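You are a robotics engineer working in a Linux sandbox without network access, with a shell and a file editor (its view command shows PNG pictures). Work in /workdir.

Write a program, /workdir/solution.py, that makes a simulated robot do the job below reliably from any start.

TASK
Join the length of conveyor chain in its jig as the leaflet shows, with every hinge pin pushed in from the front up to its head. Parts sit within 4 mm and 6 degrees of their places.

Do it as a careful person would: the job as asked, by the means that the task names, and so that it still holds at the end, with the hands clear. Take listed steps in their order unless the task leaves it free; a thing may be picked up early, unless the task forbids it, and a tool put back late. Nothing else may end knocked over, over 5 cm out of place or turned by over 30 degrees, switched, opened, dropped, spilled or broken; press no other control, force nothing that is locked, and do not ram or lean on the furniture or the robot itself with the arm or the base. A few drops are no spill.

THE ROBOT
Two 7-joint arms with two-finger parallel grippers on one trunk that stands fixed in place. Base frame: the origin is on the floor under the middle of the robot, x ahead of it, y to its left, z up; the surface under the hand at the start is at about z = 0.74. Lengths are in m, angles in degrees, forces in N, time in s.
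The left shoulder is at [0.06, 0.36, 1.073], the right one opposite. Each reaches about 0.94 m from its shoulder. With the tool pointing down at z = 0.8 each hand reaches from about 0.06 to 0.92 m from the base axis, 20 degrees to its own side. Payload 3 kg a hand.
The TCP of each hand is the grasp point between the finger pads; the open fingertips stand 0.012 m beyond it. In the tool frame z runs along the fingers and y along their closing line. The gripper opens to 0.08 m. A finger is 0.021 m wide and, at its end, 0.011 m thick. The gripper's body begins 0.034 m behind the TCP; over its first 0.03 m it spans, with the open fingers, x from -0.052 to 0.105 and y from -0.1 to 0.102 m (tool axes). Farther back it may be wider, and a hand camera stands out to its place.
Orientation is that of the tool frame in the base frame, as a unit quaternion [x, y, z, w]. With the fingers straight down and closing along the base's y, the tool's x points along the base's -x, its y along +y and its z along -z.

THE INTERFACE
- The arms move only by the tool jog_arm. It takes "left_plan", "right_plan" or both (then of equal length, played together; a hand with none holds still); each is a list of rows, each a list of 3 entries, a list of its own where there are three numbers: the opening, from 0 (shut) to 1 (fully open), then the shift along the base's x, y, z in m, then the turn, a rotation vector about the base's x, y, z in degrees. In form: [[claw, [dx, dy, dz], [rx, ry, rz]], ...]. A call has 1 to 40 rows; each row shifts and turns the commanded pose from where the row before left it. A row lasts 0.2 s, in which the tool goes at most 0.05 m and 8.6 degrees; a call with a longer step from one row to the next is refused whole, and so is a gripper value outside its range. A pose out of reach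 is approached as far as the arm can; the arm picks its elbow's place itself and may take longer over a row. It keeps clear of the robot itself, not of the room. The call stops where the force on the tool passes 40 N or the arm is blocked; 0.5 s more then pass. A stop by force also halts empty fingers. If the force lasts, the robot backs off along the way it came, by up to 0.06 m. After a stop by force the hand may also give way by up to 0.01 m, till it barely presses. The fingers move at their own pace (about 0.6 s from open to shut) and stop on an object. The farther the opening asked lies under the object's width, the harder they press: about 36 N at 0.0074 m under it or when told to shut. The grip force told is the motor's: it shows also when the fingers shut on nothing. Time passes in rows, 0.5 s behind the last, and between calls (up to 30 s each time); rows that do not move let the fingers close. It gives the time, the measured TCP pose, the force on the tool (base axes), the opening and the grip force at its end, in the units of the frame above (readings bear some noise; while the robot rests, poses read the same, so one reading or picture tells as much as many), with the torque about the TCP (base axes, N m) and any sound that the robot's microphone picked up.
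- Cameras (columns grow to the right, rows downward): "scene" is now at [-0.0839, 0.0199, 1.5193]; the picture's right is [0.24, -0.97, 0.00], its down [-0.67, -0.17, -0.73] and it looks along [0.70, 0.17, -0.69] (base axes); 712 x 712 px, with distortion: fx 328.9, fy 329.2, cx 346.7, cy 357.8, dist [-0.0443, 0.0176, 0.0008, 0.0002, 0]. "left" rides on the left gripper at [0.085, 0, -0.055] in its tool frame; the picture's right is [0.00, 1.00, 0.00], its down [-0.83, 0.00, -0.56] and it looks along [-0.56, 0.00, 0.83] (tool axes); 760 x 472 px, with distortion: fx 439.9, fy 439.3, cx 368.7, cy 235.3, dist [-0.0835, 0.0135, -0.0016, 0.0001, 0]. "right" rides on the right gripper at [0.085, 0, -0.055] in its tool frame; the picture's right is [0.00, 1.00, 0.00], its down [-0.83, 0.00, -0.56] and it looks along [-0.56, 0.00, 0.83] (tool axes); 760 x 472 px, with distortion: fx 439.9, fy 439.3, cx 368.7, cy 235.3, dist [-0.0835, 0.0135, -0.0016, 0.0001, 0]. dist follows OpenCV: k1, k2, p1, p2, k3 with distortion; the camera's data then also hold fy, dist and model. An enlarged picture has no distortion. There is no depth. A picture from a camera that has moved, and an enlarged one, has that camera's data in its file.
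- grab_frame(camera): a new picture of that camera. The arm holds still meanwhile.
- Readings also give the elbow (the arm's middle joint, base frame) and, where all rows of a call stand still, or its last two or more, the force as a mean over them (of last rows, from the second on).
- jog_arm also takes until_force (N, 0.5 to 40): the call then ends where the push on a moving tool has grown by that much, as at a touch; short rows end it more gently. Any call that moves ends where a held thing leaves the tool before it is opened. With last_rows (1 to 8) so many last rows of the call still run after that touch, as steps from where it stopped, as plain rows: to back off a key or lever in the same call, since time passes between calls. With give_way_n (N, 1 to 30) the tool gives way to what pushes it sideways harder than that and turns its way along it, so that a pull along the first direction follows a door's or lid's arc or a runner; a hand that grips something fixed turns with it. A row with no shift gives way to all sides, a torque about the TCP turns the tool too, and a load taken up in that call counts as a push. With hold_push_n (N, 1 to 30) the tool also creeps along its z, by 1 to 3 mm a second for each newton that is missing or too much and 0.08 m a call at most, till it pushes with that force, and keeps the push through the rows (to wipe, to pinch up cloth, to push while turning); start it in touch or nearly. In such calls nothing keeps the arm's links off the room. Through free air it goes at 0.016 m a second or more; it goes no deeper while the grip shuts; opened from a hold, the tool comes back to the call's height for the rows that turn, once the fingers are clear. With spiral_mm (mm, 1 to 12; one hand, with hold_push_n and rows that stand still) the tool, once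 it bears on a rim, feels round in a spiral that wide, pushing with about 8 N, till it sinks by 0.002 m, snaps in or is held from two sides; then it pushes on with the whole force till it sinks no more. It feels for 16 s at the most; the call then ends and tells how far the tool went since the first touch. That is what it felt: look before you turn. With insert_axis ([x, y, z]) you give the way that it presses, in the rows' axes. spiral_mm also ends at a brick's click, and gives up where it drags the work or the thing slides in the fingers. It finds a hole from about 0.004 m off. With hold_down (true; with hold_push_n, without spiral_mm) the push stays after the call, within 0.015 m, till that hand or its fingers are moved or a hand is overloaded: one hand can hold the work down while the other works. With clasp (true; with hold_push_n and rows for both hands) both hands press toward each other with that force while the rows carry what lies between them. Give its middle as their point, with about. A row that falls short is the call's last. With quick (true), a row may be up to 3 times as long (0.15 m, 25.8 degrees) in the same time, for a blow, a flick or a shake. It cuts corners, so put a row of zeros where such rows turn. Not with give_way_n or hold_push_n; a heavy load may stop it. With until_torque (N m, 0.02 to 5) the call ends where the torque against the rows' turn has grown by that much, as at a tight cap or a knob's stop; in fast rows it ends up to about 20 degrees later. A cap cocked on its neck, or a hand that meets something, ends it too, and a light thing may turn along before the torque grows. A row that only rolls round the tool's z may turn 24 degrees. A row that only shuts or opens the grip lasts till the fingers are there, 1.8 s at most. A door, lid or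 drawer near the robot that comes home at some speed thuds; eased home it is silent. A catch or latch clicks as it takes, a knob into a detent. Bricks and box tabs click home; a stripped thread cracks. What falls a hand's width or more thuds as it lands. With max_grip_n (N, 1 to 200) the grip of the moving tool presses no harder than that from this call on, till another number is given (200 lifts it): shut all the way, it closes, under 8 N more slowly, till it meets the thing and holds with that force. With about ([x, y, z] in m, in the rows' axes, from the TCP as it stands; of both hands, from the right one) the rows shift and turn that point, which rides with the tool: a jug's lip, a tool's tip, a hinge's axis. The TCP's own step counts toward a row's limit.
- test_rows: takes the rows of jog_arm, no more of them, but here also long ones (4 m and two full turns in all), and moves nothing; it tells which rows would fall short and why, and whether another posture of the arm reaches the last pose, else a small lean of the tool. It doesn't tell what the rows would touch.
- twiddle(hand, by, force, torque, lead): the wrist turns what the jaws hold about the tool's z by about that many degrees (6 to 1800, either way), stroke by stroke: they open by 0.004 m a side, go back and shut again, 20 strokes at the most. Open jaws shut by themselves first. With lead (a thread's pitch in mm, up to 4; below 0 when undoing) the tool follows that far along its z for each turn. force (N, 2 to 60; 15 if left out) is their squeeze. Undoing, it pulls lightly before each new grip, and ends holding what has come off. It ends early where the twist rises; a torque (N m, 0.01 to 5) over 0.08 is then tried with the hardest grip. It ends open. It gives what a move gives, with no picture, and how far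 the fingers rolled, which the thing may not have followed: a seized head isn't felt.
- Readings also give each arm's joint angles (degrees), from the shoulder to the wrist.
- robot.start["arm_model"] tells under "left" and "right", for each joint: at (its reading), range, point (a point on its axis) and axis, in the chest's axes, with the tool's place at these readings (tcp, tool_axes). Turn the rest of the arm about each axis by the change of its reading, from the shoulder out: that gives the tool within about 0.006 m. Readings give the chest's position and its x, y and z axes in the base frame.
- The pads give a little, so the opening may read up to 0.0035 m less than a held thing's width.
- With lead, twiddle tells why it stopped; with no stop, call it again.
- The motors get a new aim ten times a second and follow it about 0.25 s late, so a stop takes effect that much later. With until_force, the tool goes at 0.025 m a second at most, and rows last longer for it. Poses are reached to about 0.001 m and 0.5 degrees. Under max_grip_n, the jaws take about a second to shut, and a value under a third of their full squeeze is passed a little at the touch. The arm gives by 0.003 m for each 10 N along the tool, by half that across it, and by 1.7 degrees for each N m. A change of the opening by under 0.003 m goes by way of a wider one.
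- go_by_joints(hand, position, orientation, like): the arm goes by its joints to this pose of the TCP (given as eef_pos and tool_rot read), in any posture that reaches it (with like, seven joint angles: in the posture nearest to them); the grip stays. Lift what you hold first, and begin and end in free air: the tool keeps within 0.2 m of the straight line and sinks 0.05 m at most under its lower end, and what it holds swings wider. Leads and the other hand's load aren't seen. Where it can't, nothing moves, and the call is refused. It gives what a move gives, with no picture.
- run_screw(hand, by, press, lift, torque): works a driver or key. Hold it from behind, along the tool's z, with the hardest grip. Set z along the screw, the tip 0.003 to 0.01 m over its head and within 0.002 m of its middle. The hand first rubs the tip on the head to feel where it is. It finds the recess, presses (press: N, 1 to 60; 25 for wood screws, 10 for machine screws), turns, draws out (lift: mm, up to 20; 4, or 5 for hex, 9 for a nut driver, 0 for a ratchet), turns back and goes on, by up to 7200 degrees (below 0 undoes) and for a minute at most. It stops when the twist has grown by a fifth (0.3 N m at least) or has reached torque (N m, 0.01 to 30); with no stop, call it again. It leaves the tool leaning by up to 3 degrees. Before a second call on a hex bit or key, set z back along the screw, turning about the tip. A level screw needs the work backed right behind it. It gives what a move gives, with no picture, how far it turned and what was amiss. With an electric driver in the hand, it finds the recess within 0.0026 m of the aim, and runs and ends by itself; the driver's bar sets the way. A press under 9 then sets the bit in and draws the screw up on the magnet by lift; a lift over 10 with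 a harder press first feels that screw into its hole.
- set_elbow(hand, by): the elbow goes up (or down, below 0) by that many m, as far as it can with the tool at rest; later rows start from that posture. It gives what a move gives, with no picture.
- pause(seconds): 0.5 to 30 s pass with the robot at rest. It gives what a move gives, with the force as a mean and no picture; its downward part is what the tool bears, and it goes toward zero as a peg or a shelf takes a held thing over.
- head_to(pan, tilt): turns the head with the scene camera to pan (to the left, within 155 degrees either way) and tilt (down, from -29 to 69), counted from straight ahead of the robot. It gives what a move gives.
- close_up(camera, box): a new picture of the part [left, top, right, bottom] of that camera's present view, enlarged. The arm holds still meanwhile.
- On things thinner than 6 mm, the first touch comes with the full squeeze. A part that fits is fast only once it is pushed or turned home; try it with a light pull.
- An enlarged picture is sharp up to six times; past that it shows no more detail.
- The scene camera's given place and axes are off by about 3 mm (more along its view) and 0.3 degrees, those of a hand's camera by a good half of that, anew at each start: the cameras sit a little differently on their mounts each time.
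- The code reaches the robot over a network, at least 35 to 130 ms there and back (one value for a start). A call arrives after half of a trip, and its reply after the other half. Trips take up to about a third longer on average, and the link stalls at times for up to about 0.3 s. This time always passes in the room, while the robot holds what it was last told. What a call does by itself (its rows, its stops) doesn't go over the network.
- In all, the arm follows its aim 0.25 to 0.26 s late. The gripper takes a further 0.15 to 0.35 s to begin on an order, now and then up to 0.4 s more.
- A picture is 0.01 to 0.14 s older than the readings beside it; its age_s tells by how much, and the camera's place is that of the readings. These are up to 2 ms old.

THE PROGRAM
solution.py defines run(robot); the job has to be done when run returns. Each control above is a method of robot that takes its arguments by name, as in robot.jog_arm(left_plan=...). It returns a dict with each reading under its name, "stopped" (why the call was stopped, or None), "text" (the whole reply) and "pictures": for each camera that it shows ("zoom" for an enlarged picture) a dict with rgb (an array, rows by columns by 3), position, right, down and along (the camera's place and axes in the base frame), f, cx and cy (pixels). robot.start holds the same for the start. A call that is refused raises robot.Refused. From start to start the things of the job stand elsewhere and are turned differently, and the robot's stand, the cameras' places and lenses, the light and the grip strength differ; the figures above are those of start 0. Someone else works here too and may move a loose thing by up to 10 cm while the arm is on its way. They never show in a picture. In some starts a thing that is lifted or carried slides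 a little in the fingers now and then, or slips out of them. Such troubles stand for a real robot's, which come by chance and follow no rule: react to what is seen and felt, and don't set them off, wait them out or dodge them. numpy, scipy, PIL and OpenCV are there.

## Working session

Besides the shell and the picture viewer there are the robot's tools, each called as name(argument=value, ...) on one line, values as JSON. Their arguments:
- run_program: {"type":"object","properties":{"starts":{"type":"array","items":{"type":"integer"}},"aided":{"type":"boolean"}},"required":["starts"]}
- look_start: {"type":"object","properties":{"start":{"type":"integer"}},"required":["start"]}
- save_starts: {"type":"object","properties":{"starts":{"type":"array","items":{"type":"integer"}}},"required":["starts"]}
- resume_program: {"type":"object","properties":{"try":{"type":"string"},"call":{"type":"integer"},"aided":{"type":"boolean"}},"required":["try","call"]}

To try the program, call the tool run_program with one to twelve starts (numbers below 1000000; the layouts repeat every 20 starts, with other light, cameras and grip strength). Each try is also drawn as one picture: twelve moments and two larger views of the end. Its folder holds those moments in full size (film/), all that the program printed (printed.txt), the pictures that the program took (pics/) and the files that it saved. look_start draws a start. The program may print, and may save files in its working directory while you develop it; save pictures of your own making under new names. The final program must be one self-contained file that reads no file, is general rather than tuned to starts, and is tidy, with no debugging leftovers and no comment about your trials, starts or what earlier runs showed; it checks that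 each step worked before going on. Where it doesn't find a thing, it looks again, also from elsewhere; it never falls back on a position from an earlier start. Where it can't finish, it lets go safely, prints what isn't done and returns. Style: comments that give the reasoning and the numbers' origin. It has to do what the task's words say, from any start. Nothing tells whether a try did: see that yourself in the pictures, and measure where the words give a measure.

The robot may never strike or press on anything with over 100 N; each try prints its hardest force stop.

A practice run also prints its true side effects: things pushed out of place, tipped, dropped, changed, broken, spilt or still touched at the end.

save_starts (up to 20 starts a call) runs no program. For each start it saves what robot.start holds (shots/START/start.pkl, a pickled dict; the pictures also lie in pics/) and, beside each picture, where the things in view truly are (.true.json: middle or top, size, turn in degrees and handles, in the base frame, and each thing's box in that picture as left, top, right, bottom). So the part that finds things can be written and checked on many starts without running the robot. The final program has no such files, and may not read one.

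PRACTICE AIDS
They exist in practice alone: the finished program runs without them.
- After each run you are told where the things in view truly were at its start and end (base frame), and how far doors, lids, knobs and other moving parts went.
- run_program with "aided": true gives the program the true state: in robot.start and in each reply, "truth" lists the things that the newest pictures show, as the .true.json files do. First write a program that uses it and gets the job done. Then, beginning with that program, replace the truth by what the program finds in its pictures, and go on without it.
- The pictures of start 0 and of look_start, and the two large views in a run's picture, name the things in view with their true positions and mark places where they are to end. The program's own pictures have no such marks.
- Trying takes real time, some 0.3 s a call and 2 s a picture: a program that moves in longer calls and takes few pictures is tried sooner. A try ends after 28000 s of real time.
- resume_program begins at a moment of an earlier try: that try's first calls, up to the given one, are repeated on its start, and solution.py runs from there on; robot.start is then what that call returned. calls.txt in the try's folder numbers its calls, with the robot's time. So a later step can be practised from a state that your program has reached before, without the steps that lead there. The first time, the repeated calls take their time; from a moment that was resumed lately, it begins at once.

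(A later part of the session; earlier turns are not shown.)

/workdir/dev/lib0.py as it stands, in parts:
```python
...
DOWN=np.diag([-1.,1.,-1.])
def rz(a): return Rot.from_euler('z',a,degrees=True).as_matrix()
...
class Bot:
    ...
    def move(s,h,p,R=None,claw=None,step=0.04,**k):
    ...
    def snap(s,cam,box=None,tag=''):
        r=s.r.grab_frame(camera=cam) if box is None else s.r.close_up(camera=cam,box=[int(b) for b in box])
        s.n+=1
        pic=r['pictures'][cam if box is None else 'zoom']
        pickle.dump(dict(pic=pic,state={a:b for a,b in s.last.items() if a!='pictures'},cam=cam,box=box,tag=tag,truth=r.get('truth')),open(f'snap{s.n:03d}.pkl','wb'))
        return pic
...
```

```bash
cd /workdir; grep -h -o '{"name": "chain leaflet[^}]*}' shots/2/pics/*.true.json shots/8/pics/*.true.json | head -3; cat > dev/exp3.py <<'E'
def run(robot):
    b=Bot(robot)
    pan=robot.start['head pan, tilt'][0]
    b.snap('scene',[0,0,712,712])
    for h,sg in (('left',1),('right',-1)):
        a=pan+sg*55
        p=np.array([0.06,sg*0.36,1.08])+rz(a)@[0.42,0,0]
        b.move(h,p,rz(a)@DOWN)
    pic=b.snap('scene',[0,0,712,712])
    s=robot.start['pictures']['scene']
    pins=np.array([t['centre'] for t in robot.start['truth'] if t['name']=='hinge pin'])
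    yaw=[t['yaw'] for t in robot.start['truth'] if t['name']=='hinge pin'][0]+90
    c=pins.mean(0)+rz(yaw)@[-0.117,0.25,0]
    def bx(P):
        q=(P-s['position'])@np.array([s['right'],s['down'],s['along']]).T
        uv=q[:,:2]/q[:,2:]*s['f']+[s['cx'],s['cy']]
        return np.clip(np.r_[uv.min(0),uv.max(0)],0,712)
    for lo,hi in (((-0.25,-0.4,-0.02),(0.4,0.6,0.0)),((-0.25,0,-0.02),(0.35,0.6,0.0)),((-0.25,-0.4,-0.02),(0.35,0.2,0.0)),((0.2,-0.3,-0.02),(0.4,0.3,0.27))):
        P=np.array([c+rz(yaw)@[x,y,z] for x in (lo[0],hi[0]) for y in (lo[1],hi[1]) for z in (lo[2],hi[2])])
        b.snap('scene',bx(P))
E
cat dev/lib0.py dev/exp3.py > solution.py
```

```text
{"name": "chain leaflet", "centre": [0.94, 0.146, 0.873], "size": [0.42, 0.193, 0.265], "yaw": -87.0, "tilt": 0, "foot_top_z": [0.74, 1.005], "box": [7, 327, 450, 495]}
{"name": "chain leaflet", "centre": [0.94, 0.146, 0.873], "size": [0.42, 0.193, 0.265], "yaw": -87.0, "tilt": 0, "foot_top_z": [0.74, 1.005], "box": [386, 286, 772, 496]}
{"name": "chain leaflet", "centre": [0.94, 0.146, 0.873], "size": [0.42, 0.193, 0.265], "yaw": -87.0, "tilt": 0, "foot_top_z": [0.74, 1.005], "box": [280, 207, 398, 300]}
```

run_program(starts=[20,21,22,23,24,25,26,27,28,29], aided=true)

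```text
start 20: the program ran to its end; ended at 8 s after 8 calls; force stops 0; side effects: none; picture: runs/005_start20/film.png
truly, at the start (base frame, m): plain link middle [0.584, 0.455, 0.748], turned -110.0 degrees; flight link middle [0.479, 0.495, 0.762], turned 163.0 degrees; plain link middle [0.694, 0.4, 0.748], turned 125.0 degrees; plain link middle [0.544, 0.202, 0.748], turned 11.0 degrees; plain link middle [0.522, 0.306, 0.748], turned -142.0 degrees; flight link middle [0.699, 0.508, 0.762], turned -56.0 degrees; plain link middle [0.54, 0.094, 0.748], turned 64.0 degrees; plain link middle [0.74, 0.179, 0.748], turned 95.0 degrees; hinge pin middle [0.752, -0.01, 0.763], turned -90.0 degrees; hinge pin middle [0.752, -0.04, 0.763], turned -90.0 degrees; hinge pin middle [0.752, -0.069, 0.763], turned -90.0 degrees; hinge pin middle [0.752, -0.1, 0.763], turned -90.0 degrees; hinge pin middle [0.752, -0.129, 0.763], turned -90.0 degrees; hinge pin middle [0.752, -0.16, 0.763], turned -90.0 degrees; hinge pin middle [0.752, -0.189, 0.763], turned -90.0 degrees
truly, at the end (base frame, m): plain link middle [0.584, 0.455, 0.748], turned -110.0 degrees; flight link middle [0.479, 0.495, 0.762], turned 163.0 degrees; plain link middle [0.694, 0.4, 0.748], turned 125.0 degrees; plain link middle [0.544, 0.202, 0.748], turned 11.0 degrees; plain link middle [0.522, 0.306, 0.748], turned -142.0 degrees; flight link middle [0.699, 0.508, 0.762], turned -56.0 degrees; plain link middle [0.54, 0.094, 0.748], turned 64.0 degrees; plain link middle [0.74, 0.179, 0.748], turned 95.0 degrees; hinge pin middle [0.752, -0.01, 0.763], turned -90.0 degrees; hinge pin middle [0.752, -0.04, 0.763], turned -90.0 degrees; hinge pin middle [0.752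, -0.069, 0.763], turned -90.0 degrees; hinge pin middle [0.752, -0.1, 0.763], turned -90.0 degrees; hinge pin middle [0.752, -0.129, 0.763], turned -90.0 degrees; hinge pin middle [0.752, -0.16, 0.763], turned -90.0 degrees; hinge pin middle [0.752, -0.189, 0.763], turned -90.0 degrees
left move err [ 0.3 -0.4  0.4] [-0.22  0.12  0.12] [-37.3, -25.8, -29.3, 140.2, -13.7, 63.6, 11.4] [-0.3, 0.4, -0.3] [-0.569, 0.823, -0.001, -0.002]
right move err [-0.2 -0.6  0.9] [ 0.04  0.11 -0.06] [-14.0, -24.9, -24.7, 140.4, -11.5, 63.0, 9.4] [0.0, 0.9, -0.2] [0.349, 0.937, 0.0, -0.001]

start 21: the program ran to its end; ended at 9 s after 8 calls; force stops 0; side effects: none; picture: runs/005_start21/film.png
truly, at the start (base frame, m): plain link middle [0.522, 0.209, 0.748], turned -101.0 degrees; flight link middle [0.649, 0.275, 0.762], turned 83.0 degrees; plain link middle [0.768, 0.372, 0.748], turned -43.0 degrees; plain link middle [0.645, 0.471, 0.748], turned -160.0 degrees; plain link middle [0.54, 0.047, 0.748], turned 39.0 degrees; flight link middle [0.568, 0.331, 0.762], turned 2.0 degrees; plain link middle [0.515, -0.069, 0.748], turned -62.0 degrees; plain link middle [0.743, 0.043, 0.748], turned 126.0 degrees; hinge pin middle [0.752, -0.161, 0.763], turned -90.0 degrees; hinge pin middle [0.752, -0.191, 0.763], turned -90.0 degrees; hinge pin middle [0.752, -0.219, 0.763], turned -90.0 degrees; hinge pin middle [0.752, -0.251, 0.763], turned -90.0 degrees; hinge pin middle [0.752, -0.279, 0.763], turned -90.0 degrees; hinge pin middle [0.752, -0.311, 0.763], turned -90.0 degrees; hinge pin middle [0.752, -0.339, 0.763], turned -90.0 degrees
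truly, at the end (base frame, m): plain link middle [0.522, 0.209, 0.748], turned -101.0 degrees; flight link middle [0.649, 0.275, 0.762], turned 83.0 degrees; plain link middle [0.768, 0.372, 0.748], turned -43.0 degrees; plain link middle [0.645, 0.471, 0.748], turned -160.0 degrees; plain link middle [0.54, 0.047, 0.748], turned 39.0 degrees; flight link middle [0.568, 0.331, 0.762], turned 2.0 degrees; plain link middle [0.515, -0.069, 0.748], turned -62.0 degrees; plain link middle [0.743, 0.043, 0.748], turned 126.0 degrees; hinge pin middle [0.752, -0.161, 0.763], turned -90.0 degrees; hinge pin middle [0.752, -0.191, 0.763], turned -90.0 degrees; hinge pin middle [0.752, -0.219, 0.763], turned -90.0 degrees; hinge pin middle [0.752, -0.251, 0.763], turned -90.0 degrees; hinge pin middle [0.752, -0.279, 0.763], turned -90.0 degrees; hinge pin middle [0.752, -0.311, 0.763], turned -90.0 degrees; hinge pin middle [0.752, -0.339, 0.763], turned -90.0 degrees
left move err [ 1.4 -0.1 -0.5] [-0.1  -0.05 -0.07] [-28.1, -25.3, -26.8, 140.6, -12.4, 62.8, 10.2] [0.3, 0.6, 0.3] [-0.479, 0.878, -0.001, 0.0]
right move err [-0.7 -1.3 -0.3] [ 0.21 -0.1  -0.17] [-25.5, -24.9, -25.3, 140.5, -11.4, 62.8, 9.5] [-0.5, 0.6, -1.3] [0.445, 0.895, 0.002, 0.0]

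start 22: the program ran to its end; ended at 8 s after 8 calls; force stops 0; side effects: none; picture: runs/005_start22/film.png
truly, at the start (base frame, m): plain link middle [0.557, 0.401, 0.748], turned -71.0 degrees; flight link middle [0.518, 0.297, 0.762], turned -123.0 degrees; plain link middle [0.51, 0.51, 0.748], turned 76.0 degrees; plain link middle [0.424, 0.236, 0.748], turned -65.0 degrees; plain link middle [0.742, 0.395, 0.748], turned 39.0 degrees; flight link middle [0.716, 0.197, 0.762], turned -169.0 degrees; plain link middle [0.766, 0.052, 0.748], turned -130.0 degrees; plain link middle [0.461, 0.131, 0.748], turned 143.0 degrees; hinge pin middle [0.702, -0.061, 0.763], turned -90.0 degrees; hinge pin middle [0.702, -0.091, 0.763], turned -90.0 degrees; hinge pin middle [0.702, -0.119, 0.763], turned -90.0 degrees; hinge pin middle [0.702, -0.151, 0.763], turned -90.0 degrees; hinge pin middle [0.702, -0.179, 0.763], turned -90.0 degrees; hinge pin middle [0.702, -0.211, 0.763], turned -90.0 degrees; hinge pin middle [0.702, -0.239, 0.763], turned -90.0 degrees
truly, at the end (base frame, m): plain link middle [0.557, 0.401, 0.748], turned -71.0 degrees; flight link middle [0.518, 0.297, 0.762], turned -123.0 degrees; plain link middle [0.51, 0.51, 0.748], turned 76.0 degrees; plain link middle [0.424, 0.236, 0.748], turned -65.0 degrees; plain link middle [0.742, 0.395, 0.748], turned 39.0 degrees; flight link middle [0.716, 0.197, 0.762], turned -169.0 degrees; plain link middle [0.766, 0.052, 0.748], turned -130.0 degrees; plain link middle [0.461, 0.131, 0.748], turned 143.0 degrees; hinge pin middle [0.702, -0.061, 0.763], turned -90.0 degrees; hinge pin middle [0.702, -0.091, 0.763], turned -90.0 degrees; hinge pin middle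 [0.702, -0.119, 0.763], turned -90.0 degrees; hinge pin middle [0.702, -0.151, 0.763], turned -90.0 degrees; hinge pin middle [0.702, -0.179, 0.763], turned -90.0 degrees; hinge pin middle [0.702, -0.211, 0.763], turned -90.0 degrees; hinge pin middle [0.702, -0.239, 0.763], turned -90.0 degrees
left move err [-3.3 -0.4  0.6] [ 0.03 -0.25  0.21] [-36.9, -26.1, -28.4, 140.8, -13.3, 63.0, 10.8] [-0.4, 0.2, 0.8] [-0.555, 0.832, -0.001, 0.002]
right move err [ 0.5 -1.4 -0.3] [ 0.17 -0.19  0.09] [-19.0, -24.2, -22.2, 140.5, -9.8, 62.4, 7.9] [-0.3, -1.2, -0.6] [0.364, 0.931, 0.002, 0.001]

start 23: the program ran to its end; ended at 8 s after 8 calls; force stops 0; side effects: none; picture: runs/005_start23/film.png
truly, at the start (base frame, m): plain link middle [0.783, 0.416, 0.748], turned -104.0 degrees; flight link middle [0.736, 0.017, 0.762], turned -8.0 degrees; plain link middle [0.467, 0.108, 0.748], turned 122.0 degrees; plain link middle [0.594, 0.341, 0.748], turned 46.0 degrees; plain link middle [0.682, 0.153, 0.748], turned 0.0 degrees; flight link middle [0.478, 0.411, 0.762], turned 112.0 degrees; plain link middle [0.465, -0.162, 0.748], turned 106.0 degrees; plain link middle [0.785, 0.111, 0.748], turned 18.0 degrees; hinge pin middle [0.702, -0.161, 0.763], turned -90.0 degrees; hinge pin middle [0.702, -0.191, 0.763], turned -90.0 degrees; hinge pin middle [0.702, -0.219, 0.763], turned -90.0 degrees; hinge pin middle [0.702, -0.251, 0.763], turned -90.0 degrees; hinge pin middle [0.702, -0.279, 0.763], turned -90.0 degrees; hinge pin middle [0.702, -0.311, 0.763], turned -90.0 degrees; hinge pin middle [0.702, -0.339, 0.763], turned -90.0 degrees
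truly, at the end (base frame, m): plain link middle [0.783, 0.416, 0.748], turned -104.0 degrees; flight link middle [0.736, 0.017, 0.762], turned -8.0 degrees; plain link middle [0.467, 0.108, 0.748], turned 122.0 degrees; plain link middle [0.594, 0.341, 0.748], turned 46.0 degrees; plain link middle [0.682, 0.153, 0.748], turned 0.0 degrees; flight link middle [0.478, 0.411, 0.762], turned 112.0 degrees; plain link middle [0.465, -0.162, 0.748], turned 106.0 degrees; plain link middle [0.785, 0.111, 0.748], turned 18.0 degrees; hinge pin middle [0.702, -0.161, 0.763], turned -90.0 degrees; hinge pin middle [0.702, -0.191, 0.763], turned -90.0 degrees; hinge pin middle [0.702, -0.219, 0.763], turned -90.0 degrees; hinge pin middle [0.702, -0.251, 0.763], turned -90.0 degrees; hinge pin middle [0.702, -0.279, 0.763], turned -90.0 degrees; hinge pin middle [0.702, -0.311, 0.763], turned -90.0 degrees; hinge pin middle [0.702, -0.339, 0.763], turned -90.0 degrees
left move err [-0.8  0.2  0.2] [-0.1  -0.06 -0.09] [-29.6, -25.8, -28.6, 140.5, -13.4, 63.2, 10.9] [0.8, -0.8, 0.3] [-0.503, 0.864, -0.001, 0.0]
right move err [0.9 1.2 0.6] [ 0.16 -0.2   0.06] [-23.5, -24.8, -23.9, 140.7, -10.8, 62.7, 9.0] [-1.0, -1.2, -0.4] [0.418, 0.908, 0.002, 0.001]

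start 24: the program ran to its end; ended at 9 s after 8 calls; force stops 0; side effects: none; picture: runs/005_start24/film.png
truly, at the start (base frame, m): plain link middle [0.47, 0.187, 0.748], turned -121.0 degrees; flight link middle [0.688, 0.039, 0.762], turned 173.0 degrees; plain link middle [0.663, 0.35, 0.748], turned -150.0 degrees; plain link middle [0.694, 0.227, 0.748], turned -100.0 degrees; plain link middle [0.484, 0.049, 0.748], turned -156.0 degrees; flight link middle [0.545, 0.277, 0.762], turned 109.0 degrees; plain link middle [0.478, -0.041, 0.748], turned 166.0 degrees; plain link middle [0.686, -0.084, 0.748], turned -99.0 degrees; hinge pin middle [0.702, -0.211, 0.763], turned -90.0 degrees; hinge pin middle [0.702, -0.241, 0.763], turned -90.0 degrees; hinge pin middle [0.702, -0.269, 0.763], turned -90.0 degrees; hinge pin middle [0.702, -0.301, 0.763], turned -90.0 degrees; hinge pin middle [0.702, -0.329, 0.763], turned -90.0 degrees; hinge pin middle [0.702, -0.361, 0.763], turned -90.0 degrees; hinge pin middle [0.702, -0.389, 0.763], turned -90.0 degrees; chain leaflet middle [0.915, -0.049, 0.873], turned -101.0 degrees
truly, at the end (base frame, m): plain link middle [0.47, 0.187, 0.748], turned -121.0 degrees; flight link middle [0.688, 0.039, 0.762], turned 173.0 degrees; plain link middle [0.663, 0.35, 0.748], turned -150.0 degrees; plain link middle [0.694, 0.227, 0.748], turned -100.0 degrees; plain link middle [0.484, 0.049, 0.748], turned -156.0 degrees; flight link middle [0.545, 0.277, 0.762], turned 109.0 degrees; plain link middle [0.478, -0.041, 0.748], turned 166.0 degrees; plain link middle [0.686, -0.084, 0.748], turned -99.0 degrees; hinge pin middle [0.702, -0.211, 0.763], turned -90.0 degrees; hinge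 pin middle [0.702, -0.241, 0.763], turned -90.0 degrees; hinge pin middle [0.702, -0.269, 0.763], turned -90.0 degrees; hinge pin middle [0.702, -0.301, 0.763], turned -90.0 degrees; hinge pin middle [0.702, -0.329, 0.763], turned -90.0 degrees; hinge pin middle [0.702, -0.361, 0.763], turned -90.0 degrees; hinge pin middle [0.702, -0.389, 0.763], turned -90.0 degrees
left move err [-1.1 -0.   0.9] [ 0.26  0.01 -0.12] [-24.3, -26.2, -28.7, 140.7, -13.8, 63.2, 11.1] [0.6, -0.9, -0.1] [-0.464, 0.886, 0.002, 0.001]
right move err [-0.4 -2.5  0.9] [ 0.05 -0.15 -0.07] [-27.8, -24.7, -24.9, 140.3, -11.2, 62.7, 9.2] [-0.6, -0.4, 0.1] [0.459, 0.888, 0.001, 0.001]

start 25: the program ran to its end; ended at 8 s after 8 calls; force stops 0; side effects: none; picture: runs/005_start25/film.png
truly, at the start (base frame, m): plain link middle [0.484, 0.245, 0.748], turned -145.0 degrees; flight link middle [0.704, 0.067, 0.762], turned -85.0 degrees; plain link middle [0.482, 0.372, 0.748], turned 162.0 degrees; plain link middle [0.832, 0.342, 0.748], turned 72.0 degrees; plain link middle [0.62, 0.354, 0.748], turned 11.0 degrees; flight link middle [0.703, 0.477, 0.762], turned 27.0 degrees; plain link middle [0.449, 0.059, 0.748], turned 76.0 degrees; plain link middle [0.662, 0.164, 0.748], turned -84.0 degrees; hinge pin middle [0.702, -0.111, 0.763], turned -90.0 degrees; hinge pin middle [0.702, -0.141, 0.763], turned -90.0 degrees; hinge pin middle [0.702, -0.169, 0.763], turned -90.0 degrees; hinge pin middle [0.702, -0.201, 0.763], turned -90.0 degrees; hinge pin middle [0.702, -0.229, 0.763], turned -90.0 degrees; hinge pin middle [0.702, -0.261, 0.763], turned -90.0 degrees; hinge pin middle [0.702, -0.289, 0.763], turned -90.0 degrees
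truly, at the end (base frame, m): plain link middle [0.484, 0.245, 0.748], turned -145.0 degrees; flight link middle [0.704, 0.067, 0.762], turned -85.0 degrees; plain link middle [0.482, 0.372, 0.748], turned 162.0 degrees; plain link middle [0.832, 0.342, 0.748], turned 72.0 degrees; plain link middle [0.62, 0.354, 0.748], turned 11.0 degrees; flight link middle [0.703, 0.477, 0.762], turned 27.0 degrees; plain link middle [0.449, 0.059, 0.748], turned 76.0 degrees; plain link middle [0.662, 0.164, 0.748], turned -84.0 degrees; hinge pin middle [0.702, -0.111, 0.763], turned -90.0 degrees; hinge pin middle [0.702, -0.141, 0.763], turned -90.0 degrees; hinge pin middle [0.702, -0.169, 0.763], turned -90.0 degrees; hinge pin middle [0.702, -0.201, 0.763], turned -90.0 degrees; hinge pin middle [0.702, -0.229, 0.763], turned -90.0 degrees; hinge pin middle [0.702, -0.261, 0.763], turned -90.0 degrees; hinge pin middle [0.702, -0.289, 0.763], turned -90.0 degrees
left move err [-0.8 -0.2 -2.2] [ 0.06 -0.1   0.  ] [-34.9, -25.1, -25.3, 141.1, -11.7, 62.3, 9.6] [-0.2, 0.0, 0.0] [-0.516, 0.857, 0.0, 0.001]
right move err [2.2 0.3 2.3] [ 0.1  -0.05  0.1 ] [-13.1, -26.6, -31.7, 140.0, -15.1, 63.9, 12.6] [1.5, -0.8, -0.2] [0.405, 0.914, 0.001, 0.0]

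start 26: the program ran to its end; ended at 8 s after 8 calls; force stops 0; side effects: none; picture: runs/005_start26/film.png
truly, at the start (base frame, m): plain link middle [0.429, 0.083, 0.748], turned -85.0 degrees; flight link middle [0.445, -0.094, 0.762], turned -141.0 degrees; plain link middle [0.688, 0.227, 0.748], turned 109.0 degrees; plain link middle [0.779, 0.189, 0.748], turned 164.0 degrees; plain link middle [0.578, 0.459, 0.748], turned -160.0 degrees; flight link middle [0.568, 0.378, 0.762], turned -4.0 degrees; plain link middle [0.675, 0.032, 0.748], turned 133.0 degrees; plain link middle [0.448, 0.264, 0.748], turned -170.0 degrees; hinge pin middle [0.652, -0.21, 0.763], turned -90.0 degrees; hinge pin middle [0.652, -0.24, 0.763], turned -90.0 degrees; hinge pin middle [0.652, -0.269, 0.763], turned -90.0 degrees; hinge pin middle [0.652, -0.3, 0.763], turned -90.0 degrees; hinge pin middle [0.652, -0.329, 0.763], turned -90.0 degrees; hinge pin middle [0.652, -0.36, 0.763], turned -90.0 degrees; hinge pin middle [0.652, -0.389, 0.763], turned -90.0 degrees; chain leaflet middle [0.883, -0.118, 0.873], turned -79.0 degrees
truly, at the end (base frame, m): plain link middle [0.429, 0.083, 0.748], turned -85.0 degrees; flight link middle [0.445, -0.094, 0.762], turned -141.0 degrees; plain link middle [0.688, 0.227, 0.748], turned 109.0 degrees; plain link middle [0.779, 0.189, 0.748], turned 164.0 degrees; plain link middle [0.578, 0.459, 0.748], turned -160.0 degrees; flight link middle [0.568, 0.378, 0.762], turned -4.0 degrees; plain link middle [0.675, 0.032, 0.748], turned 133.0 degrees; plain link middle [0.448, 0.264, 0.748], turned -170.0 degrees; hinge pin middle [0.652, -0.21, 0.763], turned -90.0 degrees; hinge pin middle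 [0.652, -0.24, 0.763], turned -90.0 degrees; hinge pin middle [0.652, -0.269, 0.763], turned -90.0 degrees; hinge pin middle [0.652, -0.3, 0.763], turned -90.0 degrees; hinge pin middle [0.652, -0.329, 0.763], turned -90.0 degrees; hinge pin middle [0.652, -0.36, 0.763], turned -90.0 degrees; hinge pin middle [0.652, -0.389, 0.763], turned -90.0 degrees
left move err [-2.4  0.3  1.2] [-0.16  0.04  0.23] [-23.2, -27.9, -34.5, 140.4, -17.1, 64.4, 14.0] [-0.3, -0.7, -0.1] [-0.507, 0.862, -0.001, -0.001]
right move err [ 0.7 -0.1 -0.6] [0.26 0.01 0.12] [-25.6, -24.1, -21.9, 140.5, -9.8, 62.6, 8.0] [1.1, -0.7, -0.4] [0.416, 0.909, 0.002, -0.001]

start 27: the program ran to its end; ended at 6 s after 8 calls; force stops 0; side effects: none; picture: runs/005_start27/film.png
truly, at the start (base frame, m): plain link middle [0.602, 0.37, 0.748], turned 174.0 degrees; flight link middle [0.888, 0.348, 0.762], turned -64.0 degrees; plain link middle [0.581, 0.512, 0.748], turned -40.0 degrees; plain link middle [0.793, 0.52, 0.748], turned -131.0 degrees; plain link middle [0.555, 0.124, 0.748], turned 99.0 degrees; flight link middle [0.774, 0.354, 0.762], turned 67.0 degrees; plain link middle [0.574, 0.225, 0.748], turned 18.0 degrees; plain link middle [0.766, 0.068, 0.748], turned -35.0 degrees; hinge pin middle [0.802, -0.061, 0.763], turned -90.0 degrees; hinge pin middle [0.802, -0.091, 0.763], turned -90.0 degrees; hinge pin middle [0.802, -0.119, 0.763], turned -90.0 degrees; hinge pin middle [0.802, -0.151, 0.763], turned -90.0 degrees; hinge pin middle [0.802, -0.179, 0.763], turned -90.0 degrees; hinge pin middle [0.802, -0.211, 0.763], turned -90.0 degrees; hinge pin middle [0.802, -0.239, 0.763], turned -90.0 degrees
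truly, at the end (base frame, m): plain link middle [0.602, 0.37, 0.748], turned 174.0 degrees; flight link middle [0.888, 0.348, 0.762], turned -64.0 degrees; plain link middle [0.581, 0.512, 0.748], turned -40.0 degrees; plain link middle [0.793, 0.52, 0.748], turned -131.0 degrees; plain link middle [0.555, 0.124, 0.748], turned 99.0 degrees; flight link middle [0.774, 0.354, 0.762], turned 67.0 degrees; plain link middle [0.574, 0.225, 0.748], turned 18.0 degrees; plain link middle [0.766, 0.068, 0.748], turned -35.0 degrees; hinge pin middle [0.802, -0.061, 0.763], turned -90.0 degrees; hinge pin middle [0.802, -0.091, 0.763], turned -90.0 degrees; hinge pin middle [0.802, -0.119, 0.763], turned -90.0 degrees; hinge pin middle [0.802, -0.151, 0.763], turned -90.0 degrees; hinge pin middle [0.802, -0.179, 0.763], turned -90.0 degrees; hinge pin middle [0.802, -0.211, 0.763], turned -90.0 degrees; hinge pin middle [0.802, -0.239, 0.763], turned -90.0 degrees
left move err [ 1.2 -0.8  1.8] [-0.2  -0.11  0.19] [-33.3, -24.8, -23.9, 140.4, -10.8, 63.0, 9.3] [0.2, 0.3, -0.5] [-0.496, 0.868, -0.002, 0.0]
right move err [-0.9  0.8  0.7] [ 0.16 -0.2  -0.23] [-45.4, -22.9, -5.0, 141.0, -2.0, 61.8, 1.8] [0.4, 1.0, -0.3] [0.43, 0.903, 0.002, 0.001]

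start 28: the program ran to its end; ended at 9 s after 8 calls; force stops 0; side effects: none; picture: runs/005_start28/film.png
truly, at the start (base frame, m): plain link middle [0.554, 0.427, 0.748], turned 94.0 degrees; flight link middle [0.738, 0.308, 0.762], turned 135.0 degrees; plain link middle [0.379, 0.488, 0.748], turned 94.0 degrees; plain link middle [0.363, 0.267, 0.748], turned 72.0 degrees; plain link middle [0.573, 0.309, 0.748], turned 94.0 degrees; flight link middle [0.466, 0.391, 0.762], turned 83.0 degrees; plain link middle [0.665, 0.09, 0.748], turned 173.0 degrees; plain link middle [0.398, 0.0, 0.748], turned -82.0 degrees; hinge pin middle [0.602, -0.11, 0.763], turned -90.0 degrees; hinge pin middle [0.602, -0.14, 0.763], turned -90.0 degrees; hinge pin middle [0.602, -0.169, 0.763], turned -90.0 degrees; hinge pin middle [0.602, -0.2, 0.763], turned -90.0 degrees; hinge pin middle [0.602, -0.229, 0.763], turned -90.0 degrees; hinge pin middle [0.602, -0.26, 0.763], turned -90.0 degrees; hinge pin middle [0.602, -0.289, 0.763], turned -90.0 degrees; chain leaflet middle [0.849, 0.0, 0.873], turned -89.0 degrees
truly, at the end (base frame, m): plain link middle [0.554, 0.427, 0.748], turned 94.0 degrees; flight link middle [0.738, 0.308, 0.762], turned 135.0 degrees; plain link middle [0.379, 0.488, 0.748], turned 94.0 degrees; plain link middle [0.363, 0.267, 0.748], turned 72.0 degrees; plain link middle [0.573, 0.309, 0.748], turned 94.0 degrees; flight link middle [0.466, 0.391, 0.762], turned 83.0 degrees; plain link middle [0.665, 0.09, 0.748], turned 173.0 degrees; plain link middle [0.398, 0.0, 0.748], turned -82.0 degrees; hinge pin middle [0.602, -0.11, 0.763], turned -90.0 degrees; hinge pin middle [0.602, -0.14, 0.763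], turned -90.0 degrees; hinge pin middle [0.602, -0.169, 0.763], turned -90.0 degrees; hinge pin middle [0.602, -0.2, 0.763], turned -90.0 degrees; hinge pin middle [0.602, -0.229, 0.763], turned -90.0 degrees; hinge pin middle [0.602, -0.26, 0.763], turned -90.0 degrees; hinge pin middle [0.602, -0.289, 0.763], turned -90.0 degrees
left move err [-0.1  1.2 -1.4] [-0.1  -0.06 -0.09] [-33.7, -25.0, -26.4, 140.6, -12.0, 62.6, 9.7] [-0.2, -0.4, 0.4] [-0.515, 0.857, -0.001, 0.0]
right move err [1.1 2.  1. ] [0.15 0.06 0.1 ] [-14.0, -26.6, -30.8, 140.5, -14.8, 63.7, 12.4] [-0.6, 0.2, 0.7] [0.405, 0.914, 0.001, -0.001]

start 29: the program ran to its end; ended at 9 s after 8 calls; force stops 0; side effects: none; picture: runs/005_start29/film.png
truly, at the start (base frame, m): plain link middle [0.428, 0.333, 0.748], turned 96.0 degrees; flight link middle [0.668, 0.232, 0.762], turned 123.0 degrees; plain link middle [0.599, 0.569, 0.748], turned -28.0 degrees; plain link middle [0.643, 0.059, 0.748], turned -92.0 degrees; plain link middle [0.706, 0.38, 0.748], turned -159.0 degrees; flight link middle [0.517, 0.399, 0.762], turned -141.0 degrees; plain link middle [0.438, 0.237, 0.748], turned 21.0 degrees; plain link middle [0.445, 0.053, 0.748], turned 178.0 degrees; hinge pin middle [0.652, -0.06, 0.763], turned -90.0 degrees; hinge pin middle [0.652, -0.09, 0.763], turned -90.0 degrees; hinge pin middle [0.652, -0.119, 0.763], turned -90.0 degrees; hinge pin middle [0.652, -0.15, 0.763], turned -90.0 degrees; hinge pin middle [0.652, -0.179, 0.763], turned -90.0 degrees; hinge pin middle [0.652, -0.21, 0.763], turned -90.0 degrees; hinge pin middle [0.652, -0.239, 0.763], turned -90.0 degrees; chain leaflet middle [0.843, -0.032, 0.873], turned -85.0 degrees
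truly, at the end (base frame, m): plain link middle [0.428, 0.333, 0.748], turned 96.0 degrees; flight link middle [0.668, 0.232, 0.762], turned 123.0 degrees; plain link middle [0.599, 0.569, 0.748], turned -28.0 degrees; plain link middle [0.643, 0.059, 0.748], turned -92.0 degrees; plain link middle [0.706, 0.38, 0.748], turned -159.0 degrees; flight link middle [0.517, 0.399, 0.762], turned -141.0 degrees; plain link middle [0.438, 0.237, 0.748], turned 21.0 degrees; plain link middle [0.445, 0.053, 0.748], turned 178.0 degrees; hinge pin middle [0.652, -0.06, 0.763], turned -90.0 degrees; hinge pin middle [0.652, -0.09, 0.763], turned -90.0 degrees; hinge pin middle [0.652, -0.119, 0.763], turned -90.0 degrees; hinge pin middle [0.652, -0.15, 0.763], turned -90.0 degrees; hinge pin middle [0.652, -0.179, 0.763], turned -90.0 degrees; hinge pin middle [0.652, -0.21, 0.763], turned -90.0 degrees; hinge pin middle [0.652, -0.239, 0.763], turned -90.0 degrees
left move err [-2.2 -0.5 -2.9] [-0.19 -0.13  0.13] [-37.8, -25.7, -27.9, 141.0, -13.0, 62.7, 10.5] [-0.6, 0.1, -0.5] [-0.558, 0.83, -0.002, 0.0]
right move err [ 0.2  2.3 -0.9] [ 0.11 -0.04 -0.01] [-16.9, -24.8, -23.3, 140.9, -10.7, 62.6, 9.0] [0.4, 0.4, -0.2] [0.361, 0.933, 0.001, 0.0]
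```

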